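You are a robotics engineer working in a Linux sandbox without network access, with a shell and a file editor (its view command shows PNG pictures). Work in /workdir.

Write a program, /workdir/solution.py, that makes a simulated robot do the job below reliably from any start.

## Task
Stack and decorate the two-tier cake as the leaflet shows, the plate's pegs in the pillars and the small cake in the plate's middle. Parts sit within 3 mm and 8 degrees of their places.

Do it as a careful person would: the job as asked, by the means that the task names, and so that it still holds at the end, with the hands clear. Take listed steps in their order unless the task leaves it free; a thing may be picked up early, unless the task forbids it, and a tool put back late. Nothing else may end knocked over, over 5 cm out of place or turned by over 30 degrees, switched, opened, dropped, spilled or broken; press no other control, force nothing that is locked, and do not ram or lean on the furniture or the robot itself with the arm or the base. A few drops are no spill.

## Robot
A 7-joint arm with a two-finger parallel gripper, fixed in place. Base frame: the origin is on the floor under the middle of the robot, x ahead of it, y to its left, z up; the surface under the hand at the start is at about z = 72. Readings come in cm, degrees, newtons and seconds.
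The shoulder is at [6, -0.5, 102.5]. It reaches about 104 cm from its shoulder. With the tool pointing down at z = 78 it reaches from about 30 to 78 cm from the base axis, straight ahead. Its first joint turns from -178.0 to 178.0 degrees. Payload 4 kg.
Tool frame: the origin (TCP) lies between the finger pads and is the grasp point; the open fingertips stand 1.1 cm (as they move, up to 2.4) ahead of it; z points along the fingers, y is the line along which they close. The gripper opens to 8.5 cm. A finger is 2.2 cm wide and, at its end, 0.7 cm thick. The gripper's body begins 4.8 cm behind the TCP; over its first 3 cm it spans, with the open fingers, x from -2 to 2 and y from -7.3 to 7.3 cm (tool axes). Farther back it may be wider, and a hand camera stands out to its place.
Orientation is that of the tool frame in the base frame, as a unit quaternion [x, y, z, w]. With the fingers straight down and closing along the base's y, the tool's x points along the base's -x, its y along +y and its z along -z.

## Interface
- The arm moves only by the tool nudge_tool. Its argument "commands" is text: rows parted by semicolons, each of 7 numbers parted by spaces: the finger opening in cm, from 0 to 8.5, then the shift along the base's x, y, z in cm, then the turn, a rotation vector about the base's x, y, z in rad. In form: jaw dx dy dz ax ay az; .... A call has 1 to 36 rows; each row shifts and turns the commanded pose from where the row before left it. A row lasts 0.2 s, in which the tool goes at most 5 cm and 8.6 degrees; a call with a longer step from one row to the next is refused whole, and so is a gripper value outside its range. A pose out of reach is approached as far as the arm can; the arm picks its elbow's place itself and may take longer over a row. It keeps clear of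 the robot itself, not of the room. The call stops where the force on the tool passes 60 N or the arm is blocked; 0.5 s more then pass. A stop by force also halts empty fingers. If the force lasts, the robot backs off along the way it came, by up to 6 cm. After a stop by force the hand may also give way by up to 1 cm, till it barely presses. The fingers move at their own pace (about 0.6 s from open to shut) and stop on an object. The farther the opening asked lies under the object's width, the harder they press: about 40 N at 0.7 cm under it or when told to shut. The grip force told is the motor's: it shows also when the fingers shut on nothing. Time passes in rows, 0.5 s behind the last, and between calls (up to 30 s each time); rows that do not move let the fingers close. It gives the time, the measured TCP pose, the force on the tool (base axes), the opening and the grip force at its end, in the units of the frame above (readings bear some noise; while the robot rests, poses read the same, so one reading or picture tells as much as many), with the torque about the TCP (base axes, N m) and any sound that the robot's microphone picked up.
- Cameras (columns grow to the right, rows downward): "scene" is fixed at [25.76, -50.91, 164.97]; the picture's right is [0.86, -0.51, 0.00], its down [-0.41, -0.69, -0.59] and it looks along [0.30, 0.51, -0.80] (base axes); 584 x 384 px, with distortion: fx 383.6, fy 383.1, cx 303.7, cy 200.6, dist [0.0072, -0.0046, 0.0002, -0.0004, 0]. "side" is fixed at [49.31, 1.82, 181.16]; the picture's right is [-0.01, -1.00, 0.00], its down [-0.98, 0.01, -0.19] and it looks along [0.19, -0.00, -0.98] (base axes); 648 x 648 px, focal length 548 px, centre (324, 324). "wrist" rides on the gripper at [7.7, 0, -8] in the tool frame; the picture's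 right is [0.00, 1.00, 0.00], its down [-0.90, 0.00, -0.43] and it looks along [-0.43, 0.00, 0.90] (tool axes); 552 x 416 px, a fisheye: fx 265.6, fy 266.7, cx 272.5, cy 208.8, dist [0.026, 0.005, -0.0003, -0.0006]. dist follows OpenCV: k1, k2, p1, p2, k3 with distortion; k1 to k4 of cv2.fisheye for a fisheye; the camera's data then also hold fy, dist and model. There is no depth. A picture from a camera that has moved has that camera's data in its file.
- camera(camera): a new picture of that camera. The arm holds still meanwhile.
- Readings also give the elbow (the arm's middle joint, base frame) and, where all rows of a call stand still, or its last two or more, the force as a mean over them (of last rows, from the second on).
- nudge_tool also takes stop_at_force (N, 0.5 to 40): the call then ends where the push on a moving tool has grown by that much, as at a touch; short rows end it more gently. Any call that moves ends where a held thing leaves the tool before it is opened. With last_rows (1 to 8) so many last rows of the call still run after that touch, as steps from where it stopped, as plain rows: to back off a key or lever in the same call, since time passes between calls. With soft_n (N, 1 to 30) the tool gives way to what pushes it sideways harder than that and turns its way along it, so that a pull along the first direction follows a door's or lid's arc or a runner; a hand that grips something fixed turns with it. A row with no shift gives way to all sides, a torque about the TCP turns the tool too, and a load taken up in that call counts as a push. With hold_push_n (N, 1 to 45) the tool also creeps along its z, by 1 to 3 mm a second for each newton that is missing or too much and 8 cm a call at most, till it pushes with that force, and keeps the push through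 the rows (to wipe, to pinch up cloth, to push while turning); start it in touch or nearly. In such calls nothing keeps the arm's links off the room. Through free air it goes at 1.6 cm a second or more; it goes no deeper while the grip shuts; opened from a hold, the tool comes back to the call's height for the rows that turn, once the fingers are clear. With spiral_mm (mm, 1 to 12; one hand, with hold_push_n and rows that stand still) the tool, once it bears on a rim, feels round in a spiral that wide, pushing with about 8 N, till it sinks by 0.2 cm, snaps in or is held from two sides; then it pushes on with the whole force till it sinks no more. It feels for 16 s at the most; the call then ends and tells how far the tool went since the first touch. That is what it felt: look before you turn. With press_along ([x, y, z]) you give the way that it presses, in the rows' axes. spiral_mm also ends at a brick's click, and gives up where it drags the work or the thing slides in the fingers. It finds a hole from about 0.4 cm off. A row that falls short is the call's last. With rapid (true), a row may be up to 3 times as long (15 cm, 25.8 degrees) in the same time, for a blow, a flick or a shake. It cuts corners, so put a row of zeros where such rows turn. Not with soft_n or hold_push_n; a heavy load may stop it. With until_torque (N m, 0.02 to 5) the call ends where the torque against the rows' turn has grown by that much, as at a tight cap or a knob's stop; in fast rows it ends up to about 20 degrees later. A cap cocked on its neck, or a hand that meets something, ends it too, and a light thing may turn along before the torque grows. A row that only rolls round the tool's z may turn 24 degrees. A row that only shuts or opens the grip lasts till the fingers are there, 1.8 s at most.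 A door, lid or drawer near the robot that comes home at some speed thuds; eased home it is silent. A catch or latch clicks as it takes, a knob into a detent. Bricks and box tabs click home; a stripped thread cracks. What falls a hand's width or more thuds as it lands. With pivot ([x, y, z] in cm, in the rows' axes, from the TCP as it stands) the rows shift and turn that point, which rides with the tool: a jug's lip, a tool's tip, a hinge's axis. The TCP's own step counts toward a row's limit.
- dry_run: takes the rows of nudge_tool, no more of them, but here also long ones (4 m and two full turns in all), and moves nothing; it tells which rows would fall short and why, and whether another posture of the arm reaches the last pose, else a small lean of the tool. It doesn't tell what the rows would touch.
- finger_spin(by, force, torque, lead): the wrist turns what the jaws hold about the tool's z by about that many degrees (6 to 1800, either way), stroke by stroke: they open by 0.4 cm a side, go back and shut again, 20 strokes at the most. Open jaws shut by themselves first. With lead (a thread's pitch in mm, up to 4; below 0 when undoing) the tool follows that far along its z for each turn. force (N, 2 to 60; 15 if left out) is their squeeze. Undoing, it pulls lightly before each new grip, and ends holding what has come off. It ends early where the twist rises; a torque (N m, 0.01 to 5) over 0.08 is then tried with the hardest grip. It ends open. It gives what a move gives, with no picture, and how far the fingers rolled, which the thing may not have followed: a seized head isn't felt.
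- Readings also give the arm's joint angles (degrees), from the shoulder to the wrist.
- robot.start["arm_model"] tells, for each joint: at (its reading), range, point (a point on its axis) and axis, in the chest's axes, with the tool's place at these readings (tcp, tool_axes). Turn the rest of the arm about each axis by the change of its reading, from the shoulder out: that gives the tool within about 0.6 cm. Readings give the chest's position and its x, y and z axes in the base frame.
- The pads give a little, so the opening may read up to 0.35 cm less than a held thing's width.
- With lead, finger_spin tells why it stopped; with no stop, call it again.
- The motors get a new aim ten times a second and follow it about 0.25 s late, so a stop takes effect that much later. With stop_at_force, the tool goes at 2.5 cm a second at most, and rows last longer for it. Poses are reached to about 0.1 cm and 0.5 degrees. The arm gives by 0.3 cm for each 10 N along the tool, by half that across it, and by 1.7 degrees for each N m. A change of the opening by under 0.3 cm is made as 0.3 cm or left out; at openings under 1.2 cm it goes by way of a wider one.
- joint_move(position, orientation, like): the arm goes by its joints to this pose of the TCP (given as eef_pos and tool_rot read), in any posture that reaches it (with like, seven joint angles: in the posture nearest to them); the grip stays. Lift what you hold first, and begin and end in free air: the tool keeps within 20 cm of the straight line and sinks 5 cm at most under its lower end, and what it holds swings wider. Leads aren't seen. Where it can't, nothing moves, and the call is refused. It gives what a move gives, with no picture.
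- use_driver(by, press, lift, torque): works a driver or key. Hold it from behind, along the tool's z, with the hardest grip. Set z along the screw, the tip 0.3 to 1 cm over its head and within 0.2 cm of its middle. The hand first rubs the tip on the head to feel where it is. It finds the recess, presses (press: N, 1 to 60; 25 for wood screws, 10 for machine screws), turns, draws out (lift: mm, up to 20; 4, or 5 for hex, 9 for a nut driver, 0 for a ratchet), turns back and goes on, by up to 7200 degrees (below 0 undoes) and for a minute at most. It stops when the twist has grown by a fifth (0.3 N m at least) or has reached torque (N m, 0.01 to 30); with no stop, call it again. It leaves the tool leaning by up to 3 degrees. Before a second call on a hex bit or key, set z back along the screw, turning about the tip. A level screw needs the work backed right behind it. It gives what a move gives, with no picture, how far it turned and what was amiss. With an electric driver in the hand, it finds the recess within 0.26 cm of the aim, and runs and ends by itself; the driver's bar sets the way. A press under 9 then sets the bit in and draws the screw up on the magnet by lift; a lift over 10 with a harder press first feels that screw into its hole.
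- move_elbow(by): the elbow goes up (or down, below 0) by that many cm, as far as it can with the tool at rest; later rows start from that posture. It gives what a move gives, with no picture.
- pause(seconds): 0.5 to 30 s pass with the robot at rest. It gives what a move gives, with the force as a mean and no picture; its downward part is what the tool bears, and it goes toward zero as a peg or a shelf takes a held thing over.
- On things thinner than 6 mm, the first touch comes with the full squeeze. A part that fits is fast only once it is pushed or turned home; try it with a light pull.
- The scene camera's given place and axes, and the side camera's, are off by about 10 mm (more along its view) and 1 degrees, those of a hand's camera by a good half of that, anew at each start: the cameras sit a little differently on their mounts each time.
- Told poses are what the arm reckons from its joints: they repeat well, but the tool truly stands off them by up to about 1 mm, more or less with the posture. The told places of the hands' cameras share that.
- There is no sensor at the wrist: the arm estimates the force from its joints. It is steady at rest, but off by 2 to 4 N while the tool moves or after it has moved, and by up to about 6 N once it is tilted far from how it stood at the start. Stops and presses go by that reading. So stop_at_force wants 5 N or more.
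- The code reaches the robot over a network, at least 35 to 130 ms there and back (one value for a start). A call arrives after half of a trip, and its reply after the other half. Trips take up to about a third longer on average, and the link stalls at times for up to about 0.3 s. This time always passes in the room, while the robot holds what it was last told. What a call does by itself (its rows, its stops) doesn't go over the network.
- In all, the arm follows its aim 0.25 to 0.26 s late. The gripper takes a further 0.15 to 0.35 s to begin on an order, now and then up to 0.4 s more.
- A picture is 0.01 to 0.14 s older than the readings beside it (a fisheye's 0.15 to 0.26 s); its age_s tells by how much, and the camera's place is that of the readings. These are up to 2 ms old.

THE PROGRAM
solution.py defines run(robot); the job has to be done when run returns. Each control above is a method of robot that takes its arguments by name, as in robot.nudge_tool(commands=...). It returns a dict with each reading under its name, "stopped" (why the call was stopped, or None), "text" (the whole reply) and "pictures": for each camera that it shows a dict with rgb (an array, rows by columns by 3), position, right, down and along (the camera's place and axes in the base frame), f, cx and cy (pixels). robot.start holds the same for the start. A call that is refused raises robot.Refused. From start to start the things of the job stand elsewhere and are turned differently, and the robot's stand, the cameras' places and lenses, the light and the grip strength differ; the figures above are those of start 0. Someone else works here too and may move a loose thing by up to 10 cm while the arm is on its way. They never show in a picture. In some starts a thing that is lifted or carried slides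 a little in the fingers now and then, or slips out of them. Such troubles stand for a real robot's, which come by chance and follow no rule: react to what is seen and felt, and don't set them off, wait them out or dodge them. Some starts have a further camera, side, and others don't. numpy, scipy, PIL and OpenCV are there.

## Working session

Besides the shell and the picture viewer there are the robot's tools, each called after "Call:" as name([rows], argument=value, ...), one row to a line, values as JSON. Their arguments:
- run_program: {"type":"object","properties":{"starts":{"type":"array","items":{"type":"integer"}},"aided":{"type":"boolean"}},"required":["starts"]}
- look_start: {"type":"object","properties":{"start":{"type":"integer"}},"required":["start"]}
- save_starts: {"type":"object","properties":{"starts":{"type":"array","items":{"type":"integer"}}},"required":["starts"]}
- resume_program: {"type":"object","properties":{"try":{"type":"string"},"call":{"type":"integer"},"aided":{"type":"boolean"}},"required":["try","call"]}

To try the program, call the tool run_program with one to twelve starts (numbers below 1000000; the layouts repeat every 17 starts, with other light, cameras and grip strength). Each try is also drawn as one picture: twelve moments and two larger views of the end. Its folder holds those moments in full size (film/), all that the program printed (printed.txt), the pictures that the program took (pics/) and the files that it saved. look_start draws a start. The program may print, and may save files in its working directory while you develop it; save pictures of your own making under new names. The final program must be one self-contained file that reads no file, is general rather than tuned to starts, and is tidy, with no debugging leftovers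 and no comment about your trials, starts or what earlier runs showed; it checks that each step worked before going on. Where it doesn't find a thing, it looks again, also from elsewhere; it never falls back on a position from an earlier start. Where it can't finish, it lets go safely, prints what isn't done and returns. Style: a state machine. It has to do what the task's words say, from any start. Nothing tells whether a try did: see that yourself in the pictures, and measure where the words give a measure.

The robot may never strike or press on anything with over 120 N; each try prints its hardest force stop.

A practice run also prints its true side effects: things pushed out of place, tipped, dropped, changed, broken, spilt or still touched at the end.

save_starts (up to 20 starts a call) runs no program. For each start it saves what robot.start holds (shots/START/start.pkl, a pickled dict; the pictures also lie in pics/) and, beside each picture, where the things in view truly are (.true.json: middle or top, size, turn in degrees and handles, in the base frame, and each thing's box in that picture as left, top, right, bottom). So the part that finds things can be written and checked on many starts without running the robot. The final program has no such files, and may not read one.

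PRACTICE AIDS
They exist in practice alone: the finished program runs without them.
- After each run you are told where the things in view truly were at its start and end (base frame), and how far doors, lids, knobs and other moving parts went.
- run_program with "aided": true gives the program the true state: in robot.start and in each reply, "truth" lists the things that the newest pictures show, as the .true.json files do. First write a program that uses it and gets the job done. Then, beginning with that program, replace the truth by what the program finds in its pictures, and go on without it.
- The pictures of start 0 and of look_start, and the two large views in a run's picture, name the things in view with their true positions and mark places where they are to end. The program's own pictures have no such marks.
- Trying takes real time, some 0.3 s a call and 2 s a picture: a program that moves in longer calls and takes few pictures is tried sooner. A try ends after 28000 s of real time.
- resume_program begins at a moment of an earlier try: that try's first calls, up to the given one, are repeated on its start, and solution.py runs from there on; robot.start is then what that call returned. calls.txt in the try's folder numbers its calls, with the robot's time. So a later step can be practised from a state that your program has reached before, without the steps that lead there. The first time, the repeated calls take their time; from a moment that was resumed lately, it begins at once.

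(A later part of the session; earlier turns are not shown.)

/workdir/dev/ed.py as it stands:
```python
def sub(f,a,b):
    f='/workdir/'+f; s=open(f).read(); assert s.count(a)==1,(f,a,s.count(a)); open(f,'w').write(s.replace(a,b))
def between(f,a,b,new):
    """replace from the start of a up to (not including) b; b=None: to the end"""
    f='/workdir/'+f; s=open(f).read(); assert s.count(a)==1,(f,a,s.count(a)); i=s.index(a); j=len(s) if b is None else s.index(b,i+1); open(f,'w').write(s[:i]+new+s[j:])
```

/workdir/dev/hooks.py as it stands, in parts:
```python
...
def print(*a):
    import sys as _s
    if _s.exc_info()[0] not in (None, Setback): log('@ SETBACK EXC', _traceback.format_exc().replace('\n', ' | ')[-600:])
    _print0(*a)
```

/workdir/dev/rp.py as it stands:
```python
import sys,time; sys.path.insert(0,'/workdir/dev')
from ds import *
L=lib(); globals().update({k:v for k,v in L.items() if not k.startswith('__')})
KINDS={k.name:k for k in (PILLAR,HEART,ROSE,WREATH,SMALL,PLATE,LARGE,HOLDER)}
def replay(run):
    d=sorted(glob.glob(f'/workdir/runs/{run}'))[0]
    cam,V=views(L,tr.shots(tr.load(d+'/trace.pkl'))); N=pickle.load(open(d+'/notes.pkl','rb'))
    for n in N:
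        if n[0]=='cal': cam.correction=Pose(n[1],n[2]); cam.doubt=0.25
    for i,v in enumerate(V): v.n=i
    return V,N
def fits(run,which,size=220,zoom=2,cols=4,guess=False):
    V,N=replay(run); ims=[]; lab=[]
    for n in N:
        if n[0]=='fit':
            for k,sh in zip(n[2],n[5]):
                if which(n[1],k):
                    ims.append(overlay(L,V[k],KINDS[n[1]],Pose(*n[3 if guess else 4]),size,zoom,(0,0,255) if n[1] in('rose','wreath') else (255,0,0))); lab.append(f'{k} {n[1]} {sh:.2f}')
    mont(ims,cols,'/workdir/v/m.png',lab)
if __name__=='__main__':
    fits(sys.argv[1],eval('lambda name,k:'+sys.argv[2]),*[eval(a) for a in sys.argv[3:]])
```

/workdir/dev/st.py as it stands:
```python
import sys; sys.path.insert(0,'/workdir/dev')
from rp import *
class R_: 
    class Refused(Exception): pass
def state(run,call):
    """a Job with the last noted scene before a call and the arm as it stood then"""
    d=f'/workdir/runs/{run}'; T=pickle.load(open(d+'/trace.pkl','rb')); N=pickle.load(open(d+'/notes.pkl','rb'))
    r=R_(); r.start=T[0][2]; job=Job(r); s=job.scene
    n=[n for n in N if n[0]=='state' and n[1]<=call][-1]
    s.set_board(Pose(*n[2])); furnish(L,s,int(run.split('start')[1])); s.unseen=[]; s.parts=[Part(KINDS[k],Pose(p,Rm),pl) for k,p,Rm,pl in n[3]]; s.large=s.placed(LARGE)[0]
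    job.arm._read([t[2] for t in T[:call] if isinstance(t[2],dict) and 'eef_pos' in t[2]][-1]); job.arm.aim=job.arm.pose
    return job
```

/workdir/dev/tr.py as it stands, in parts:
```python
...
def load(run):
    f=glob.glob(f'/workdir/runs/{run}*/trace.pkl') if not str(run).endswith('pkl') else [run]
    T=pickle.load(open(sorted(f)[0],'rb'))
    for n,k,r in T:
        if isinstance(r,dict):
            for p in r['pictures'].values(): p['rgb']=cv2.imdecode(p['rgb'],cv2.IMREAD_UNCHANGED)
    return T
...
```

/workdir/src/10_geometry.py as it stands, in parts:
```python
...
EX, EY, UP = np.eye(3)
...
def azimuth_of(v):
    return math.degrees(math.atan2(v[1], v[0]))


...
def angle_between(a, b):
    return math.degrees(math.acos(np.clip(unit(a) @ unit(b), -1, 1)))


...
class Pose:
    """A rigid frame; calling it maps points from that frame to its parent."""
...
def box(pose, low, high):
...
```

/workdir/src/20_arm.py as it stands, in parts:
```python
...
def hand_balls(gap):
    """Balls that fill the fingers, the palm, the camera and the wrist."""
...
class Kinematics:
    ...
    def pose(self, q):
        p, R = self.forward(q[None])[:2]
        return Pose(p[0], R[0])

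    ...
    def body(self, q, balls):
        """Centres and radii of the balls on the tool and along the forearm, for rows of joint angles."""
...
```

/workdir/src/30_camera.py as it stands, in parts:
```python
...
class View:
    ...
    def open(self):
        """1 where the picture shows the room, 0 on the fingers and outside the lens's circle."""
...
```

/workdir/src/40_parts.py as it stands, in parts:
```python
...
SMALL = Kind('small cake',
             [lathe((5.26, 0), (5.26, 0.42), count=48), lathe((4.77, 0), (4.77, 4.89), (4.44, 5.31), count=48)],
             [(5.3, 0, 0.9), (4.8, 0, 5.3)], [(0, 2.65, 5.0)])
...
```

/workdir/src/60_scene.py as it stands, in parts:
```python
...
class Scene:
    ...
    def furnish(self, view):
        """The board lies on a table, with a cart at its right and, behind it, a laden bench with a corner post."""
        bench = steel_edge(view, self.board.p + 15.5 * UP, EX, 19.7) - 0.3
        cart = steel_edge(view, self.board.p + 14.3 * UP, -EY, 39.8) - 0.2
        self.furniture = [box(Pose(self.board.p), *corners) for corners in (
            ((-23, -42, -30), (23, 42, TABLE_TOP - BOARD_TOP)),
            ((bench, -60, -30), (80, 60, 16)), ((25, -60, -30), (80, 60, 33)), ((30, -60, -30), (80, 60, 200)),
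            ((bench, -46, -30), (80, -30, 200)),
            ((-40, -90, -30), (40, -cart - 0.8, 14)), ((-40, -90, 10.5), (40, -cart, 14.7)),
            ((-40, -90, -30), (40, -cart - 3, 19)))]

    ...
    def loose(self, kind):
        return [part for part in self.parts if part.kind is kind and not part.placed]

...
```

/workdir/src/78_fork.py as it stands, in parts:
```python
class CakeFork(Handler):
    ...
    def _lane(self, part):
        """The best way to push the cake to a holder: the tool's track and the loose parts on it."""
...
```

View /workdir/v/m.png

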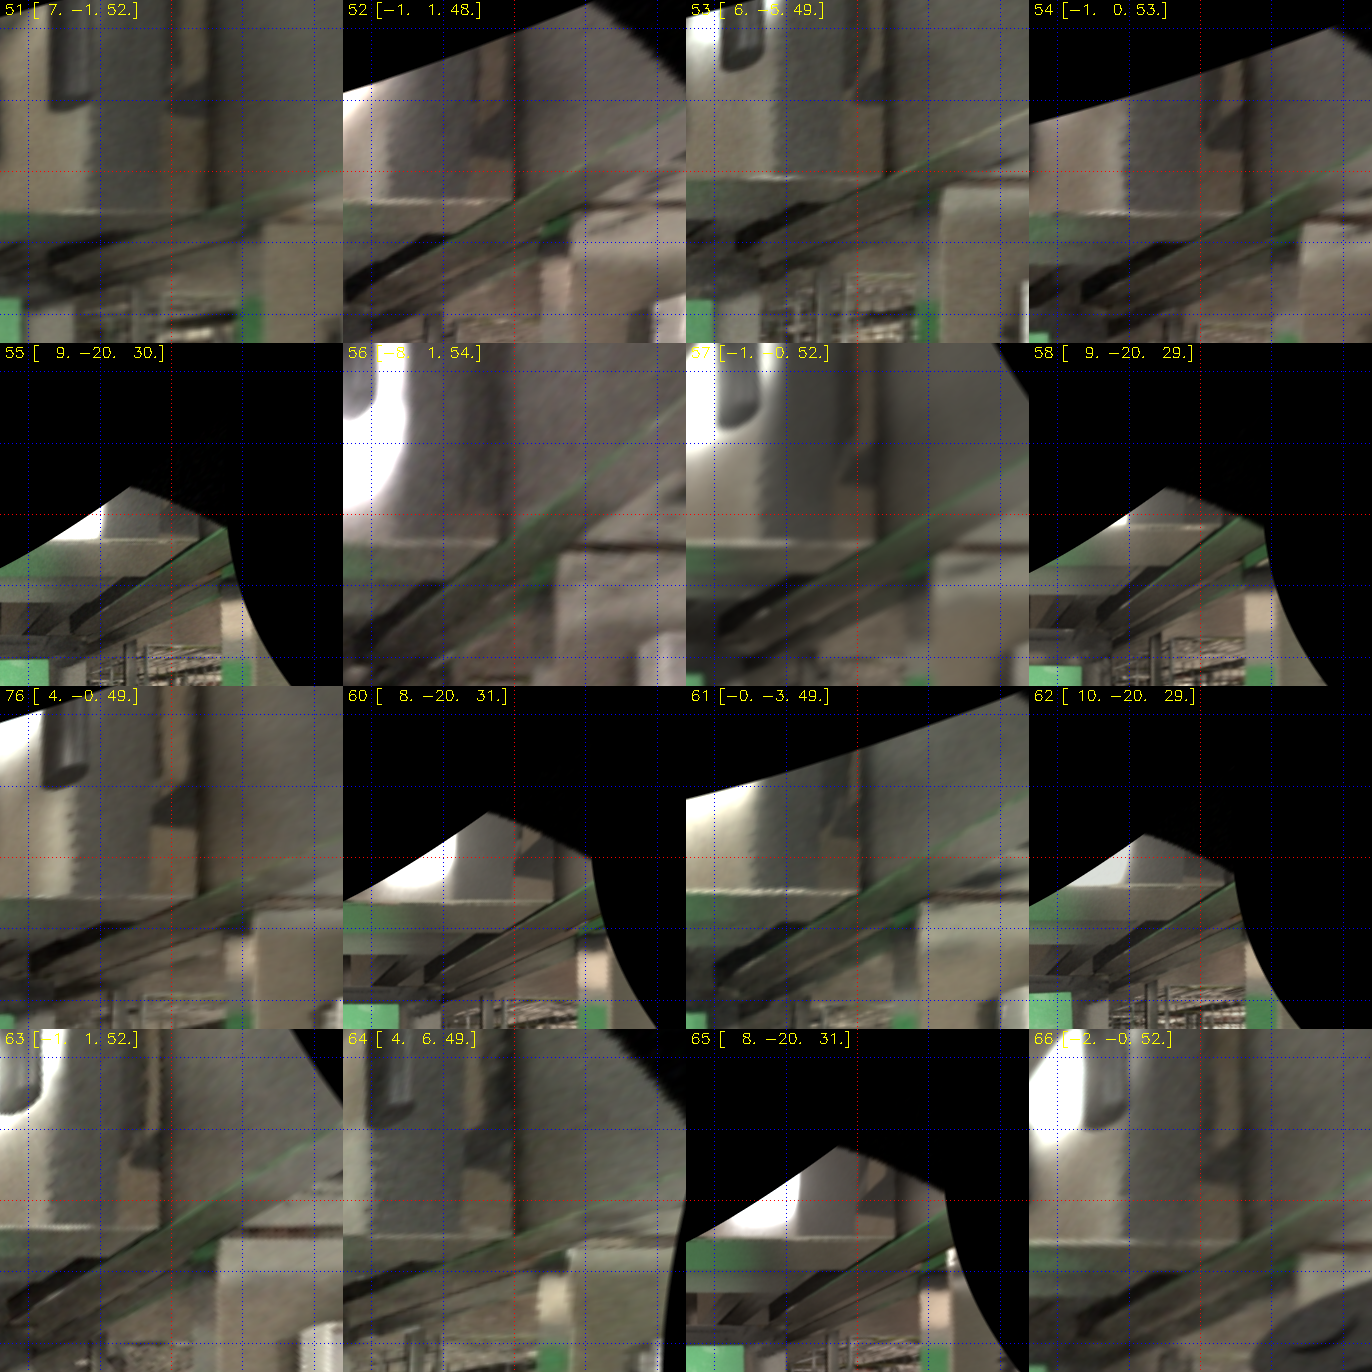

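```bash
cd /workdir && cat > /tmp/post4.py <<'E'
import sys; sys.path.insert(0,'/workdir/dev')
from st import *
for run in sys.argv[1:]:
    d=f'/workdir/runs/{run}'; T=pickle.load(open(d+'/trace.pkl','rb'))
    job=state(run,len(T)-1); s=job.scene; arm=job.arm
    Q=[(i,t[0],np.radians(t[2]['joint angles']),t[2]['finger_gap']) for i,t in enumerate(T) if isinstance(t[2],dict) and 'eef_pos' in t[2]]
    post=box(Pose(s.board.p),(19.5,-43,-30),(26,-36,200)); c=[]
    for (i0,n0,q0,g0),(i,n,q,g) in zip(Q,Q[1:]):
        qq=np.linspace(q0,q,12) if n=='joint_move' else q[None]
        C,r=arm.kinematics.body(qq,hand_balls(g)); D=post(C)-r; k=np.unravel_index(D.argmin(),D.shape)
        c.append((D.min(),i,n,C[k]-s.board.p,r[k[1]]))
    c.sort(key=lambda x:x[0]); seen=[]; out=[]
    for x,i,n,p,r in c:
        if x<3 and all(abs(i-j)>25 for j in seen): seen.append(i); out.append(f'{x:.1f}@{i}{n[0]} {np.round(p)} r{r}')
    print(run,' | '.join(out))
E
python3 /tmp/post4.py 042_start5{1,2,3,4,5,6,7,8} 044_start{76,60,61,62,63,64,65,66,67}; cat src/78_fork.py
```

```text
042_start51 2.3@735j [ 15. -35.  19.] r2.2
042_start52 
042_start53 1.4@747j [ 17. -34.  27.] r2.2 | 2.2@891j [ 16. -34.  31.] r2.2
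042_start54 
042_start55 1.3@753n [ 16. -36.  18.] r2.2
042_start56 
042_start57 -1.7@141j [ 21. -38.  25.] r0.0
042_start58 2.7@640n [ 16. -32.  11.] r2.2
044_start76 0.6@672n [ 17. -36.  14.] r2.2
044_start60 2.7@615j [ 17. -32.  20.] r2.2
044_start61 -2.9@213p [ 22. -38.  49.] r0.6 | 1.3@330j [ 20. -35.  23.] r0.0
044_start62 
044_start63 
044_start64 -1.1@820j [ 21. -37.  28.] r0.0 | 0.6@914j [ 17. -35.  21.] r2.2 | 2.9@745n [ 15. -29.  39.] r5.5
044_start65 
044_start66 
044_start67 0.2@662n [ 18. -34.  17.] r2.2


class CakeFork(Handler):
    """Handles the small cake, which is soft and a little wider than the open jaws.

    The open fingers, pointing down, push it like a fork and slide up to its widest place when a holder stops it.
    Where they stick, they squeeze it lightly and move on while it recovers.
    """
    HEIGHT = 3.6                            # of the TCP over the cake's foot
    TOUCH, DEEP = 3.15, 0.5                 # from the TCP to the cake's axis
    STOP = 6.5                              # from a holder to the axis of the cake that touches it
    SQUEEZE = (8.2, 7.9)
    PLAY = 0.05                             # how far the plate yields to a push
    PUSH_GAP, PUSH_REACH = 3.0, 4.45        # the opening for a small push; from the fingers to the cake's axis then
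    # The fingers' dip in such a push, and where they touch: how high on the cake and how far behind their tips.
    PUSHES = ((85, 2.2, 0), (70, 2.2, 0), (100, 4.9, 1.2), (112, 4.9, 1.0))

    def _tool(self, foot, azimuth, behind, lean=0):
        return Pose(foot + self.HEIGHT * UP - behind * heading(azimuth),
                    axes(heading(azimuth, 90 + lean), heading(azimuth)))

    def _see(self, part):
        """Follow the cake by the hole in its top; gives how far ahead of the TCP its axis is."""
        offset = hole_offset(self.eyes.look(), part.pose, 3.0)
        if offset is None:
            raise Setback('the small cake is not seen between the fingers')
        part.pose = part.pose.moved(offset)
        return (part.pose.p - self.arm.pose.p) @ self.arm.pose.x

    def _lane(self, part):
        """The best way to push the cake to a holder: the tool's track and the loose parts on it."""
        scene, lanes, hand, cake = self.scene, [], hand_balls(JAW_OPEN), SMALL.solids(part.pose)
        foot = level(part.middle) + BOARD_TOP * UP
        others = [other for other in scene.parts if not other.placed and other is not part]
        entries = list(itertools.product((0, 7, -7, 14, -14, 28, -28), (5.0, 4.3), (0, 12, 24, 32)))
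        for holder in scene.holders:
            azimuth = azimuth_of(holder.pose.p - foot)
            stop = holder.pose.p - self.STOP * heading(azimuth)
            touch, end = self._tool(stop, azimuth, self.TOUCH), self._tool(stop, azimuth, self.DEEP)
            starts = [self._tool(foot, azimuth + turn, behind, lean) for turn, behind, lean in entries]
            tracks = [[backed(start, back) for back in (7, 3, 1.5, 0)] + [touch, end.moved(1.5 * end.x), backed(end, 8)]
                      for start in starts]
            fixed = scene.things(part, holder, *others)
            costs = self.arm.rate(tracks, scene.room() + fixed, hand, 0.1, 1.2)
            for index in np.flatnonzero(np.isfinite(costs)):
                (turn, behind, lean), beside = entries[index], hand_clearance(cake, tracks[index][:4], hand).min()
                costs[index] += (abs(turn) + lean) / 15 + 5 - behind + 2 * self._repeats(starts[index], 3)
                costs[index] += 5 * max(0.3 - beside, 0) if beside > -0.1 else np.inf
            for index in cheapest(costs, 1):
                swept = [starts[index].towards(touch, share) for share in np.linspace(0, 1, 16)] + [end]
                cakes = [Pose(point) for point in np.linspace(foot, stop, 16)[1:]]

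                def room(solids):
                    return min(hand_clearance(solids, swept, hand).min(),
                               hand_clearance(solids, cakes, SMALL.balls(Pose())).min())

                if room(fixed) > 0:
                    blockers = [other for other in others if room(other.kind.solids(other.pose)) < 0.4]
                    lever = abs(np.cross(stop - scene.large.pose.p, end.x)[2])  # with which the push turns the board
                    cost = costs[index] + (norm(stop - foot) + lever) / 15 + 3 * len(blockers)
                    lanes.append((cost, tracks[index], blockers))
        if not lanes:
            raise Setback('the small cake cannot be pushed to a holder')
        return min(lanes, key=lambda lane: lane[0])[1:]

    def blockers(self, part):
        return self._lane(part)[1]

    def _stroke(self, shift):
        """Squeeze the cake, then open the fingers and move them at once."""
        for opening in (*self.SQUEEZE, 7.6):
            self.arm.set_jaw(opening)
        self.arm.rows([(JAW_OPEN, shift, np.zeros(3))])

    def take(self, part, to_place):
        arm, scene = self.arm, self.scene
        views = self.eyes.locate(part)
        track, blockers = self._lane(part)
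        if blockers:
            raise Setback('something lies in the way of the small cake')
        arm.set_jaw(JAW_OPEN)
        arm.travel(track, scene.solids())
        self._confirm_still_there(part, views)
        start, touch = track[3:5]
        way, stop = touch.x, level(touch(self.TOUCH * EX)) + BOARD_TOP * UP
        self.tried.append(start)
        arm.line(backed(start, 3.5), 8)
        if arm.feel(start, 2.5, 8):
            raise Setback('the hand met something beside the small cake')
        arm.line(touch, 3)
        part.pose = Pose(stop)
        self._get_round(part, stop, way)
        for opening in self.SQUEEZE:
            arm.set_jaw(opening)
        scene.move_board(way * max((part.pose.p - stop) @ way, 0))
        self.resting, arm.way_out = False, arm.pose.moved(6 * UP)
        arm.line(arm.pose.moved(3 * UP), 2.5)
        arm.line(arm.way_out, 6)

    def _get_round(self, part, stop, way):
        """Work the fingers up to the middle of the cake that stands against a holder."""
        arm = self.arm
        arm.way_out = arm.pose.moved(7 * UP - 2 * way)
        ahead = self._see(part)
        self._holding(part, arm.pose.inverse() * part.pose)
        self.resting, arm.way_out = True, None
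        for _ in range(14):
            slid = (part.pose.p - stop) @ way
            if ahead < self.DEEP + 0.15 or slid > 2:
                break
            step = min(0.7, ahead - self.DEEP + 0.1) * way + (part.pose.p - arm.pose.p) @ arm.pose.y * arm.pose.y / 2
            if slid > 0.4:
                self._stroke(step)
            else:
                arm.line(arm.aim.moved(step), 1.3)
            ahead = self._see(part)
        arm.line(arm.aim.moved(-0.5 * way), 1.3)
        if self._see(part) > self.DEEP + 0.6:
            raise Setback('the fingers do not get round the small cake')
        self._holding(part, arm.pose.inverse() * part.pose)

    def holds(self):
        self.arm.rest()
        return self.arm.squeeze > 1 or hole_offset(self.eyes.look(), self.arm.pose * self.hold, 0.8) is not None

    def measure(self):
        if not self.holds():
            raise Setback('the small cake has slipped out')
        part = self.scene.held
        part.pose = self.arm.pose * self.hold
        self._see(part)
        self._holding(part, self.arm.pose.inverse() * part.pose)

    def _carry(self, feet):
        """Carry the cake over the easiest of some places; gives that place, or None if none can be reached."""
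        arm, scene, part = self.arm, self.scene, self.scene.held
        tools = [Pose(foot - R @ self.hold.p, R) for foot in feet
                 for R in (axes(-UP, heading(azimuth)) for azimuth in range(0, 360, 15))]
        tracks = [[tool.moved(3 * UP), tool, tool.moved(-6 * tool.x)] for tool in tools]
        costs = arm.rate(tracks, scene.solids(part), hand_balls(JAW_OPEN), 0.5, 1.5)
        index = arm.glide_to_best(tracks, costs + [norm(arm.pose.turn_to(tool)) for tool in tools], scene.solids())
        return None if index is None else tools[index](self.hold.p)

    def _set_down(self, foot):
        arm, R = self.arm, self.arm.aim.R
        self.measure()
        arm.line(Pose(foot - R @ self.hold.p - 0.1 * UP, R), 1.5)
        self.scene.held.pose, self.resting, arm.way_out = Pose(foot), True, None

    def put(self):
        foot = self._carry([self.scene.seats(SMALL)[0].p])
        if foot is None or self._tower_has_moved(self.eyes.look()):
            return False
        self._set_down(foot)
        self.scene.held.placed = True
        return True

    def park(self):
        foot = self._carry(self.scene.free_spots(4))
        if foot is None:
            raise Setback('the small cake cannot be set down')
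        self._set_down(foot)

    def let_go(self):
        arm, part = self.arm, self.scene.held
        home = self.scene.seats(SMALL)[0].p if part.placed else part.pose.p - 1.5 * arm.pose.x
        way = unit(level(arm.pose.x))
        arm.set_jaw(JAW_OPEN)
        for _ in range(10):
            try:
                if self._see(part) > self.TOUCH:
                    break
            except Setback:
                break
            arm.line(arm.aim.moved(np.clip((home - part.pose.p) @ way + 0.5, 0, 3) * way), 1.5)
            self._stroke(-3 * way)
        else:
            raise Setback('the fingers do not come off the small cake')
        self.forget()
        arm.way_out = arm.aim.moved(-2 * way + 4 * UP)
        arm.line(arm.way_out.moved(-4 * UP), 3)
        arm.line(arm.way_out, 8)

    def check(self, part):
        try:
            self.eyes.measure_top_tier()
        except Setback:
            part.placed = False
            raise
        return True

    def centre(self):
        """Push the cake, with all that is on it, till it stands in the middle of the plate."""
        part, further = self.scene.placed(SMALL)[0], 0.0
        miss = self.eyes.measure_top_tier()
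        for _ in range(6):
            if norm(miss) < (0.17 if self.scene.placed(HEART) else 0.11):
                return
            way = unit(miss)
            goal = part.pose.p + miss + self.PLAY * way
            self._push(goal + further * way, azimuth_of(way))
            miss = self.eyes.measure_top_tier()
            further = np.clip(further + 0.7 * (goal - part.pose.p) @ way, -0.2, 0.3)
        if norm(miss) > 0.2:
            raise Setback('the small cake is not in the middle of the plate')

    def _push(self, goal, azimuth):
        """Push the cake to a place with the sides of the fingertips."""
        arm, solids, way = self.arm, self.scene.solids(), heading(azimuth)
        cake = self.scene.placed(SMALL)[0]
        back = (norm(goal - cake.pose.p) + 1) * way
        ways = list(itertools.product((PAD_HALF_WIDTH, -PAD_HALF_WIDTH), self.PUSHES))
        tools = [Pose(goal + height * UP - self.PUSH_REACH * way, axes(heading(azimuth, dip), edge * way))
                 * Pose((-edge, 0, behind - fingertip(self.PUSH_GAP))) for edge, (dip, height, behind) in ways]
        tracks = [[tool.moved(5 * UP - 2 * way - back), tool.moved(-back), tool] for tool in tools]
        arm.set_jaw(self.PUSH_GAP)
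        costs = arm.rate(tracks, self.scene.solids(cake), hand_balls(self.PUSH_GAP), 0.5, 1.5)
        costs += [push[2] for _, push in ways]
        over, start, end = tracks[arm.travel_to_best(tracks, costs, solids)]
        arm.line(start, 6)
        arm.creep([end.moved(-0.4 * way), end], (0, 0, fingertip(self.PUSH_GAP)), 1, 12)
        arm.line(start, 3)
        arm.line(over, 8)
        self.scene.move_top_tier(goal - cake.pose.p)
```

```bash
cd /workdir && python3 - <<'E'
import sys; sys.path.insert(0,'dev')
from ed import *
sub('src/60_scene.py','''        """The board lies on a table, with a cart at its right and, behind it, a laden bench with a corner post."""''','''        """The board lies on a table with a post at its far right, a laden bench behind it and a cart at its right."""''')
sub('src/60_scene.py','''((30, -60, -30), (80, 60, 200)),
            ((bench, -46, -30), (80, -30, 200)),
''','''((30, -60, -30), (80, 60, 200)),
            ((20.3, -44, -30), (30, -34, 200)), ((18, -48, 44), (30, -28, 200)),
''')
sub('src/60_scene.py','((23, 42, TABLE','((23, 42, TABLE') if False else None
E
cat src/90_job.py src/65_handler.py; cat > /tmp/post5.py <<'E'
import sys; sys.path.insert(0,'/workdir/dev')
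from st import *
import re
for run in sys.argv[1:]:
    d=f'/workdir/runs/{run}'; N=pickle.load(open(d+'/notes.pkl','rb'))
    S=[n for n in N if n[0]=='state' and any(k=='separator plate' and pl or k=='plate' and pl for k,p,R,pl in n[3]) and any('small' in k and not pl for k,p,R,pl in n[3])]
    job=state(run,S[0][1]); s=job.scene; part=s.loose(SMALL)[0]; h=job.handlers[SMALL]; out=[]
    for f in (s.furniture,s.furniture[:4]+s.furniture[6:]):
        s.furniture=f
        try: tr_,bl=h._lane(part); out.append(f'az {azimuth_of(tr_[3].x):.0f} lean {angle_between(tr_[3].z,-UP):.0f} to {azimuth_of(tr_[4].x):.0f} bl {len(bl)}')
        except Setback as e: out.append(str(e))
    print(run,np.round(part.pose.p-s.board.p),out)
E
python3 /tmp/post5.py 042_start5{1,2,3,4,5,6,7,8} 044_start{76,60,61,62,63,64,65,66,67}
```

```text
# ---------------------------------------------------------------------- the job

class Job:
    """The state machine: each state does its work and gives the next state, or None at the end."""
    ORDER = (ROSE, PILLAR, PLATE, SMALL, WREATH, HEART)
    PATIENCE = 15       # setbacks without progress after which the job is given up
    MOST_STEPS = 300

    def __init__(self, robot):
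        self.troubles = (Setback, robot.Refused, ValueError, cv2.error)     # the last two: a fit is left without data
        self.arm, self.scene = Arm(robot), Scene()
        self.eyes = Eyes(self.arm, self.scene)
        tools = self.arm, self.scene, self.eyes
        self.handlers = dict.fromkeys(self.ORDER, Pincher(*tools))
        self.handlers.update({PLATE: PlateTongs(*tools), SMALL: CakeFork(*tools)})
        self.part, self.to_place = None, True       # the part at hand, and whether it goes to its place or aside
        self.centred = True                         # nothing has touched the small cake since it was centred
        self.setbacks = self.attempts = 0

    @property
    def handler(self):
        return self.handlers[self.part.kind]

    def missing(self):
        """The kinds of parts that are not all placed, in the leaflet's order."""
        return [kind for kind in self.ORDER if len(self.scene.placed(kind)) < self.scene.WANTED[kind]]

    def run(self):
        state = self.survey
        for step in itertools.count():
            if step > self.MOST_STEPS or self.setbacks >= self.PATIENCE:
                state = self.finish
            try:
                state = state()
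            except self.troubles as trouble:
                print(f'Setback: {trouble}.')
                self.setbacks += 1
                state = self.recover
            if state is None:
                return

    def survey(self):
        """Look over the table, a second time from other places if a part is not found."""
        self.eyes.survey()
        if any(map(self.scene.lacks, self.ORDER)):
            self.eyes.survey()
        return self.search if any(map(self.scene.lacks, self.missing()[:1])) else self.choose

    def choose(self):
        """Choose the next part by the leaflet, or one that is in its way."""
        if not self.centred and self.setbacks < 4:
            return self.centre
        if not self.missing():
            return self.finish
        kind = self.missing()[0]
        if not self.scene.loose(kind):
            return self.search
        part = self.handlers[kind].easiest(self.scene.loose(kind))
        blockers = self.handlers[kind].blockers(part)
        self.part, self.to_place = (blockers[0], False) if blockers else (part, True)
        return self.take

    def search(self):
        """Look on the tower for a part that is not seen on the table."""
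        kind = self.missing()[0]
        part = self.eyes.find_on_tower(kind)
        if part:
            self.scene.parts.append(part)
            self.centred &= kind is not SMALL
        elif not self.scene.loose(kind):
            raise Setback(f'no {kind.name} is seen')
        return self.choose

    def take(self):
        self.attempts = 0
        self.handler.take(self.part, self.to_place)
        return self.measure

    def measure(self):
        """Find how the part sits in the hand."""
        self.attempts += 1
        self.handler.measure()
        return self.put if self.to_place else self.park

    def put(self):
        self.centred &= not self.scene.placed(PLATE)
        return self.release if self.handler.put() else self.park

    def park(self):
        """Lay the part aside, to take it anew later."""
        self.setbacks += self.to_place
        self.handler.park()
        return self.release

    def release(self):
        self.handler.let_go()
        return self.check if self.part.placed else self.survey

    def check(self):
        if not self.handler.check(self.part):
            print(f'Setback: the {self.part.kind.name} does not sit in its place.')
            self.setbacks += 3
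            return self.choose
        self.setbacks = 0
        return self.survey if self.part.kind is SMALL else self.choose

    def centre(self):
        self.handlers[SMALL].centre()
        self.centred = True
        return self.choose

    def recover(self):
        """Get the hand into free air; then go on with the part if it is still held, else look again."""
        if self.scene.held and self.handler.resting:
            return self.release
        self.arm.withdraw()
        if self.scene.held:
            if self.handler.holds():
                return self.measure if self.attempts < self.handler.ATTEMPTS else self.park
            self.handler.forget()
        return self.survey

    def finish(self):
        """Set down what may still be held, get the hand clear and tell what is left undone."""
        for step in (self.arm.withdraw, self._set_down, self._lower_and_open, self._stand_clear):
            try:
                step()
            except self.troubles as trouble:
                print(f'Setback: {trouble}.')
        left = [kind.name for kind in self.missing()] + ['centring the small cake'] * (not self.centred)
        print('Not done: ' + ', '.join(left) + '.' if left else 'The cake is stacked and decorated.')

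    def _set_down(self):
        if self.scene.held:
            if not self.handler.resting:
                self.handler.park()
            self.handler.let_go()

    def _lower_and_open(self):
        if self.scene.held:
            if not self.handler.resting:
                self.arm.feel(self.arm.aim.moved(-30 * UP), 2.5, 6)
            self.arm.set_jaw(self.arm.gap + 1.5)
            self.handler.forget()

    def _stand_clear(self):
        if self.scene.large:
            self.eyes.look_at(self.scene.large.top + 14 * UP, 22)


def run(robot):
    Job(robot).run()


# ---------------------------------------------------------------------- handling

class Handler:
    """What all ways of handling share. Each one can take, measure, put, park and let go of its parts."""
    ATTEMPTS = 4        # with one hold, before the part is laid down and taken anew

    def __init__(self, arm, scene, eyes):
        self.arm, self.scene, self.eyes = arm, scene, eyes
        self.hold = None        # the held part's pose in the tool's frame
        self.resting = False    # whether the held part stands on something
        self.tried = []         # the tool poses of earlier picks
        self.doubts = 0         # how often the tower did not show past the held part

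    def easiest(self, parts):
        return parts[0]

    def blockers(self, part):
        """The loose parts that have to be moved aside before this one can be taken."""
        return []

    def holds(self):
        self.arm.rest()
        return self.arm.grips()

    def _repeats(self, tool, within):
        """How many earlier picks were made from about this pose."""
        return sum(norm(tool.p - old.p) < within and norm(tool.turn_to(old)) < 0.3 for old in self.tried)

    def _holding(self, part, hold):
        self.scene.held, self.hold, self.arm.load = part, hold, part.kind.balls(hold)

    def forget(self):
        """Note that the hand is empty."""
        self.scene.held, self.hold, self.resting, self.arm.load = None, None, False, np.zeros((0, 4))

    def _confirm_still_there(self, part, views):
        before = part.middle
        if not self.eyes.refit(part, views + [self.eyes.look()]) or norm(part.middle - before) > 0.6:
            raise Setback(f'the {part.kind.name} has moved')

    def _tower_has_moved(self, view):
        """Whether the tower does not show past a wide part; as that may also hide it, this is believed only once."""
        missed = not self.eyes.confirms_tower(view, 0.2)
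        self.doubts += missed
        return missed and self.doubts == 1

    def check(self, part):
        """Whether a part that has just been put sits in its place; if not, it counts as loose again."""
        pose = self.eyes.measure_placed(part)
        if pose is None:
            part.placed = False
            raise Setback(f'the {part.kind.name} is not seen in its place')
        miss = part.kind.middle(pose) - part.middle
        part.placed = (norm(level(miss)) < (0.22 if part.kind is WREATH else 0.5) and abs(miss[2]) < 0.4
                       and angle_between(pose.z, UP) < 9)
        part.pose = part.pose.moved(level(miss)) if part.placed else pose
        return part.placed
042_start51 [ -6. -36.   0.] ['az 90 lean 24 to 76 bl 0', 'az 90 lean 24 to 76 bl 0']
042_start52 [-13. -33.   0.] ['az 56 lean 12 to 56 bl 0', 'az 56 lean 12 to 56 bl 0']
042_start53 [ -1. -28.   0.] ['az 87 lean 0 to 87 bl 0', 'az 87 lean 0 to 87 bl 0']
042_start54 [-10. -23.   0.] ['az 39 lean 0 to 39 bl 1', 'az 39 lean 0 to 39 bl 1']
042_start55 [-10. -26.   0.] ['az 49 lean 0 to 49 bl 0', 'az 49 lean 0 to 49 bl 0']
042_start56 [-12. -26.   0.] ['az 45 lean 0 to 45 bl 0', 'az 45 lean 0 to 45 bl 0']
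042_start57 [ -7. -29.   0.] ['az 66 lean 0 to 66 bl 1', 'az 66 lean 0 to 66 bl 1']
042_start58 [ -8. -18.   0.] ['az 22 lean 0 to 22 bl 0', 'az 22 lean 0 to 22 bl 0']
044_start76 [  7. -21.   0.] ['az 68 lean 0 to 68 bl 0', 'az 68 lean 0 to 68 bl 0']
044_start60 [-16. -27.   0.] ['az 37 lean 0 to 37 bl 0', 'az 37 lean 0 to 37 bl 0']
044_start61 [ -8. -30.   0.] ['az 64 lean 0 to 64 bl 0', 'az 64 lean 0 to 64 bl 0']
044_start62 [-14. -21.   0.] ['az 24 lean 0 to 24 bl 0', 'az 24 lean 0 to 24 bl 0']
044_start63 [ -3. -32.   0.] ['az 85 lean 12 to 85 bl 1', 'az 85 lean 12 to 85 bl 1']
044_start64 [-14. -32.   0.] ['az 52 lean 12 to 52 bl 0', 'az 52 lean 12 to 52 bl 0']
044_start65 [-13. -30.   0.] ['az 49 lean 0 to 49 bl 0', 'az 49 lean 0 to 49 bl 0']
044_start66 [-11. -27.   0.] ['az 50 lean 0 to 50 bl 0', 'az 50 lean 0 to 50 bl 0']
044_start67 [ -6. -29.   0.] ['az 70 lean 0 to 70 bl 1', 'az 70 lean 0 to 70 bl 1']
```

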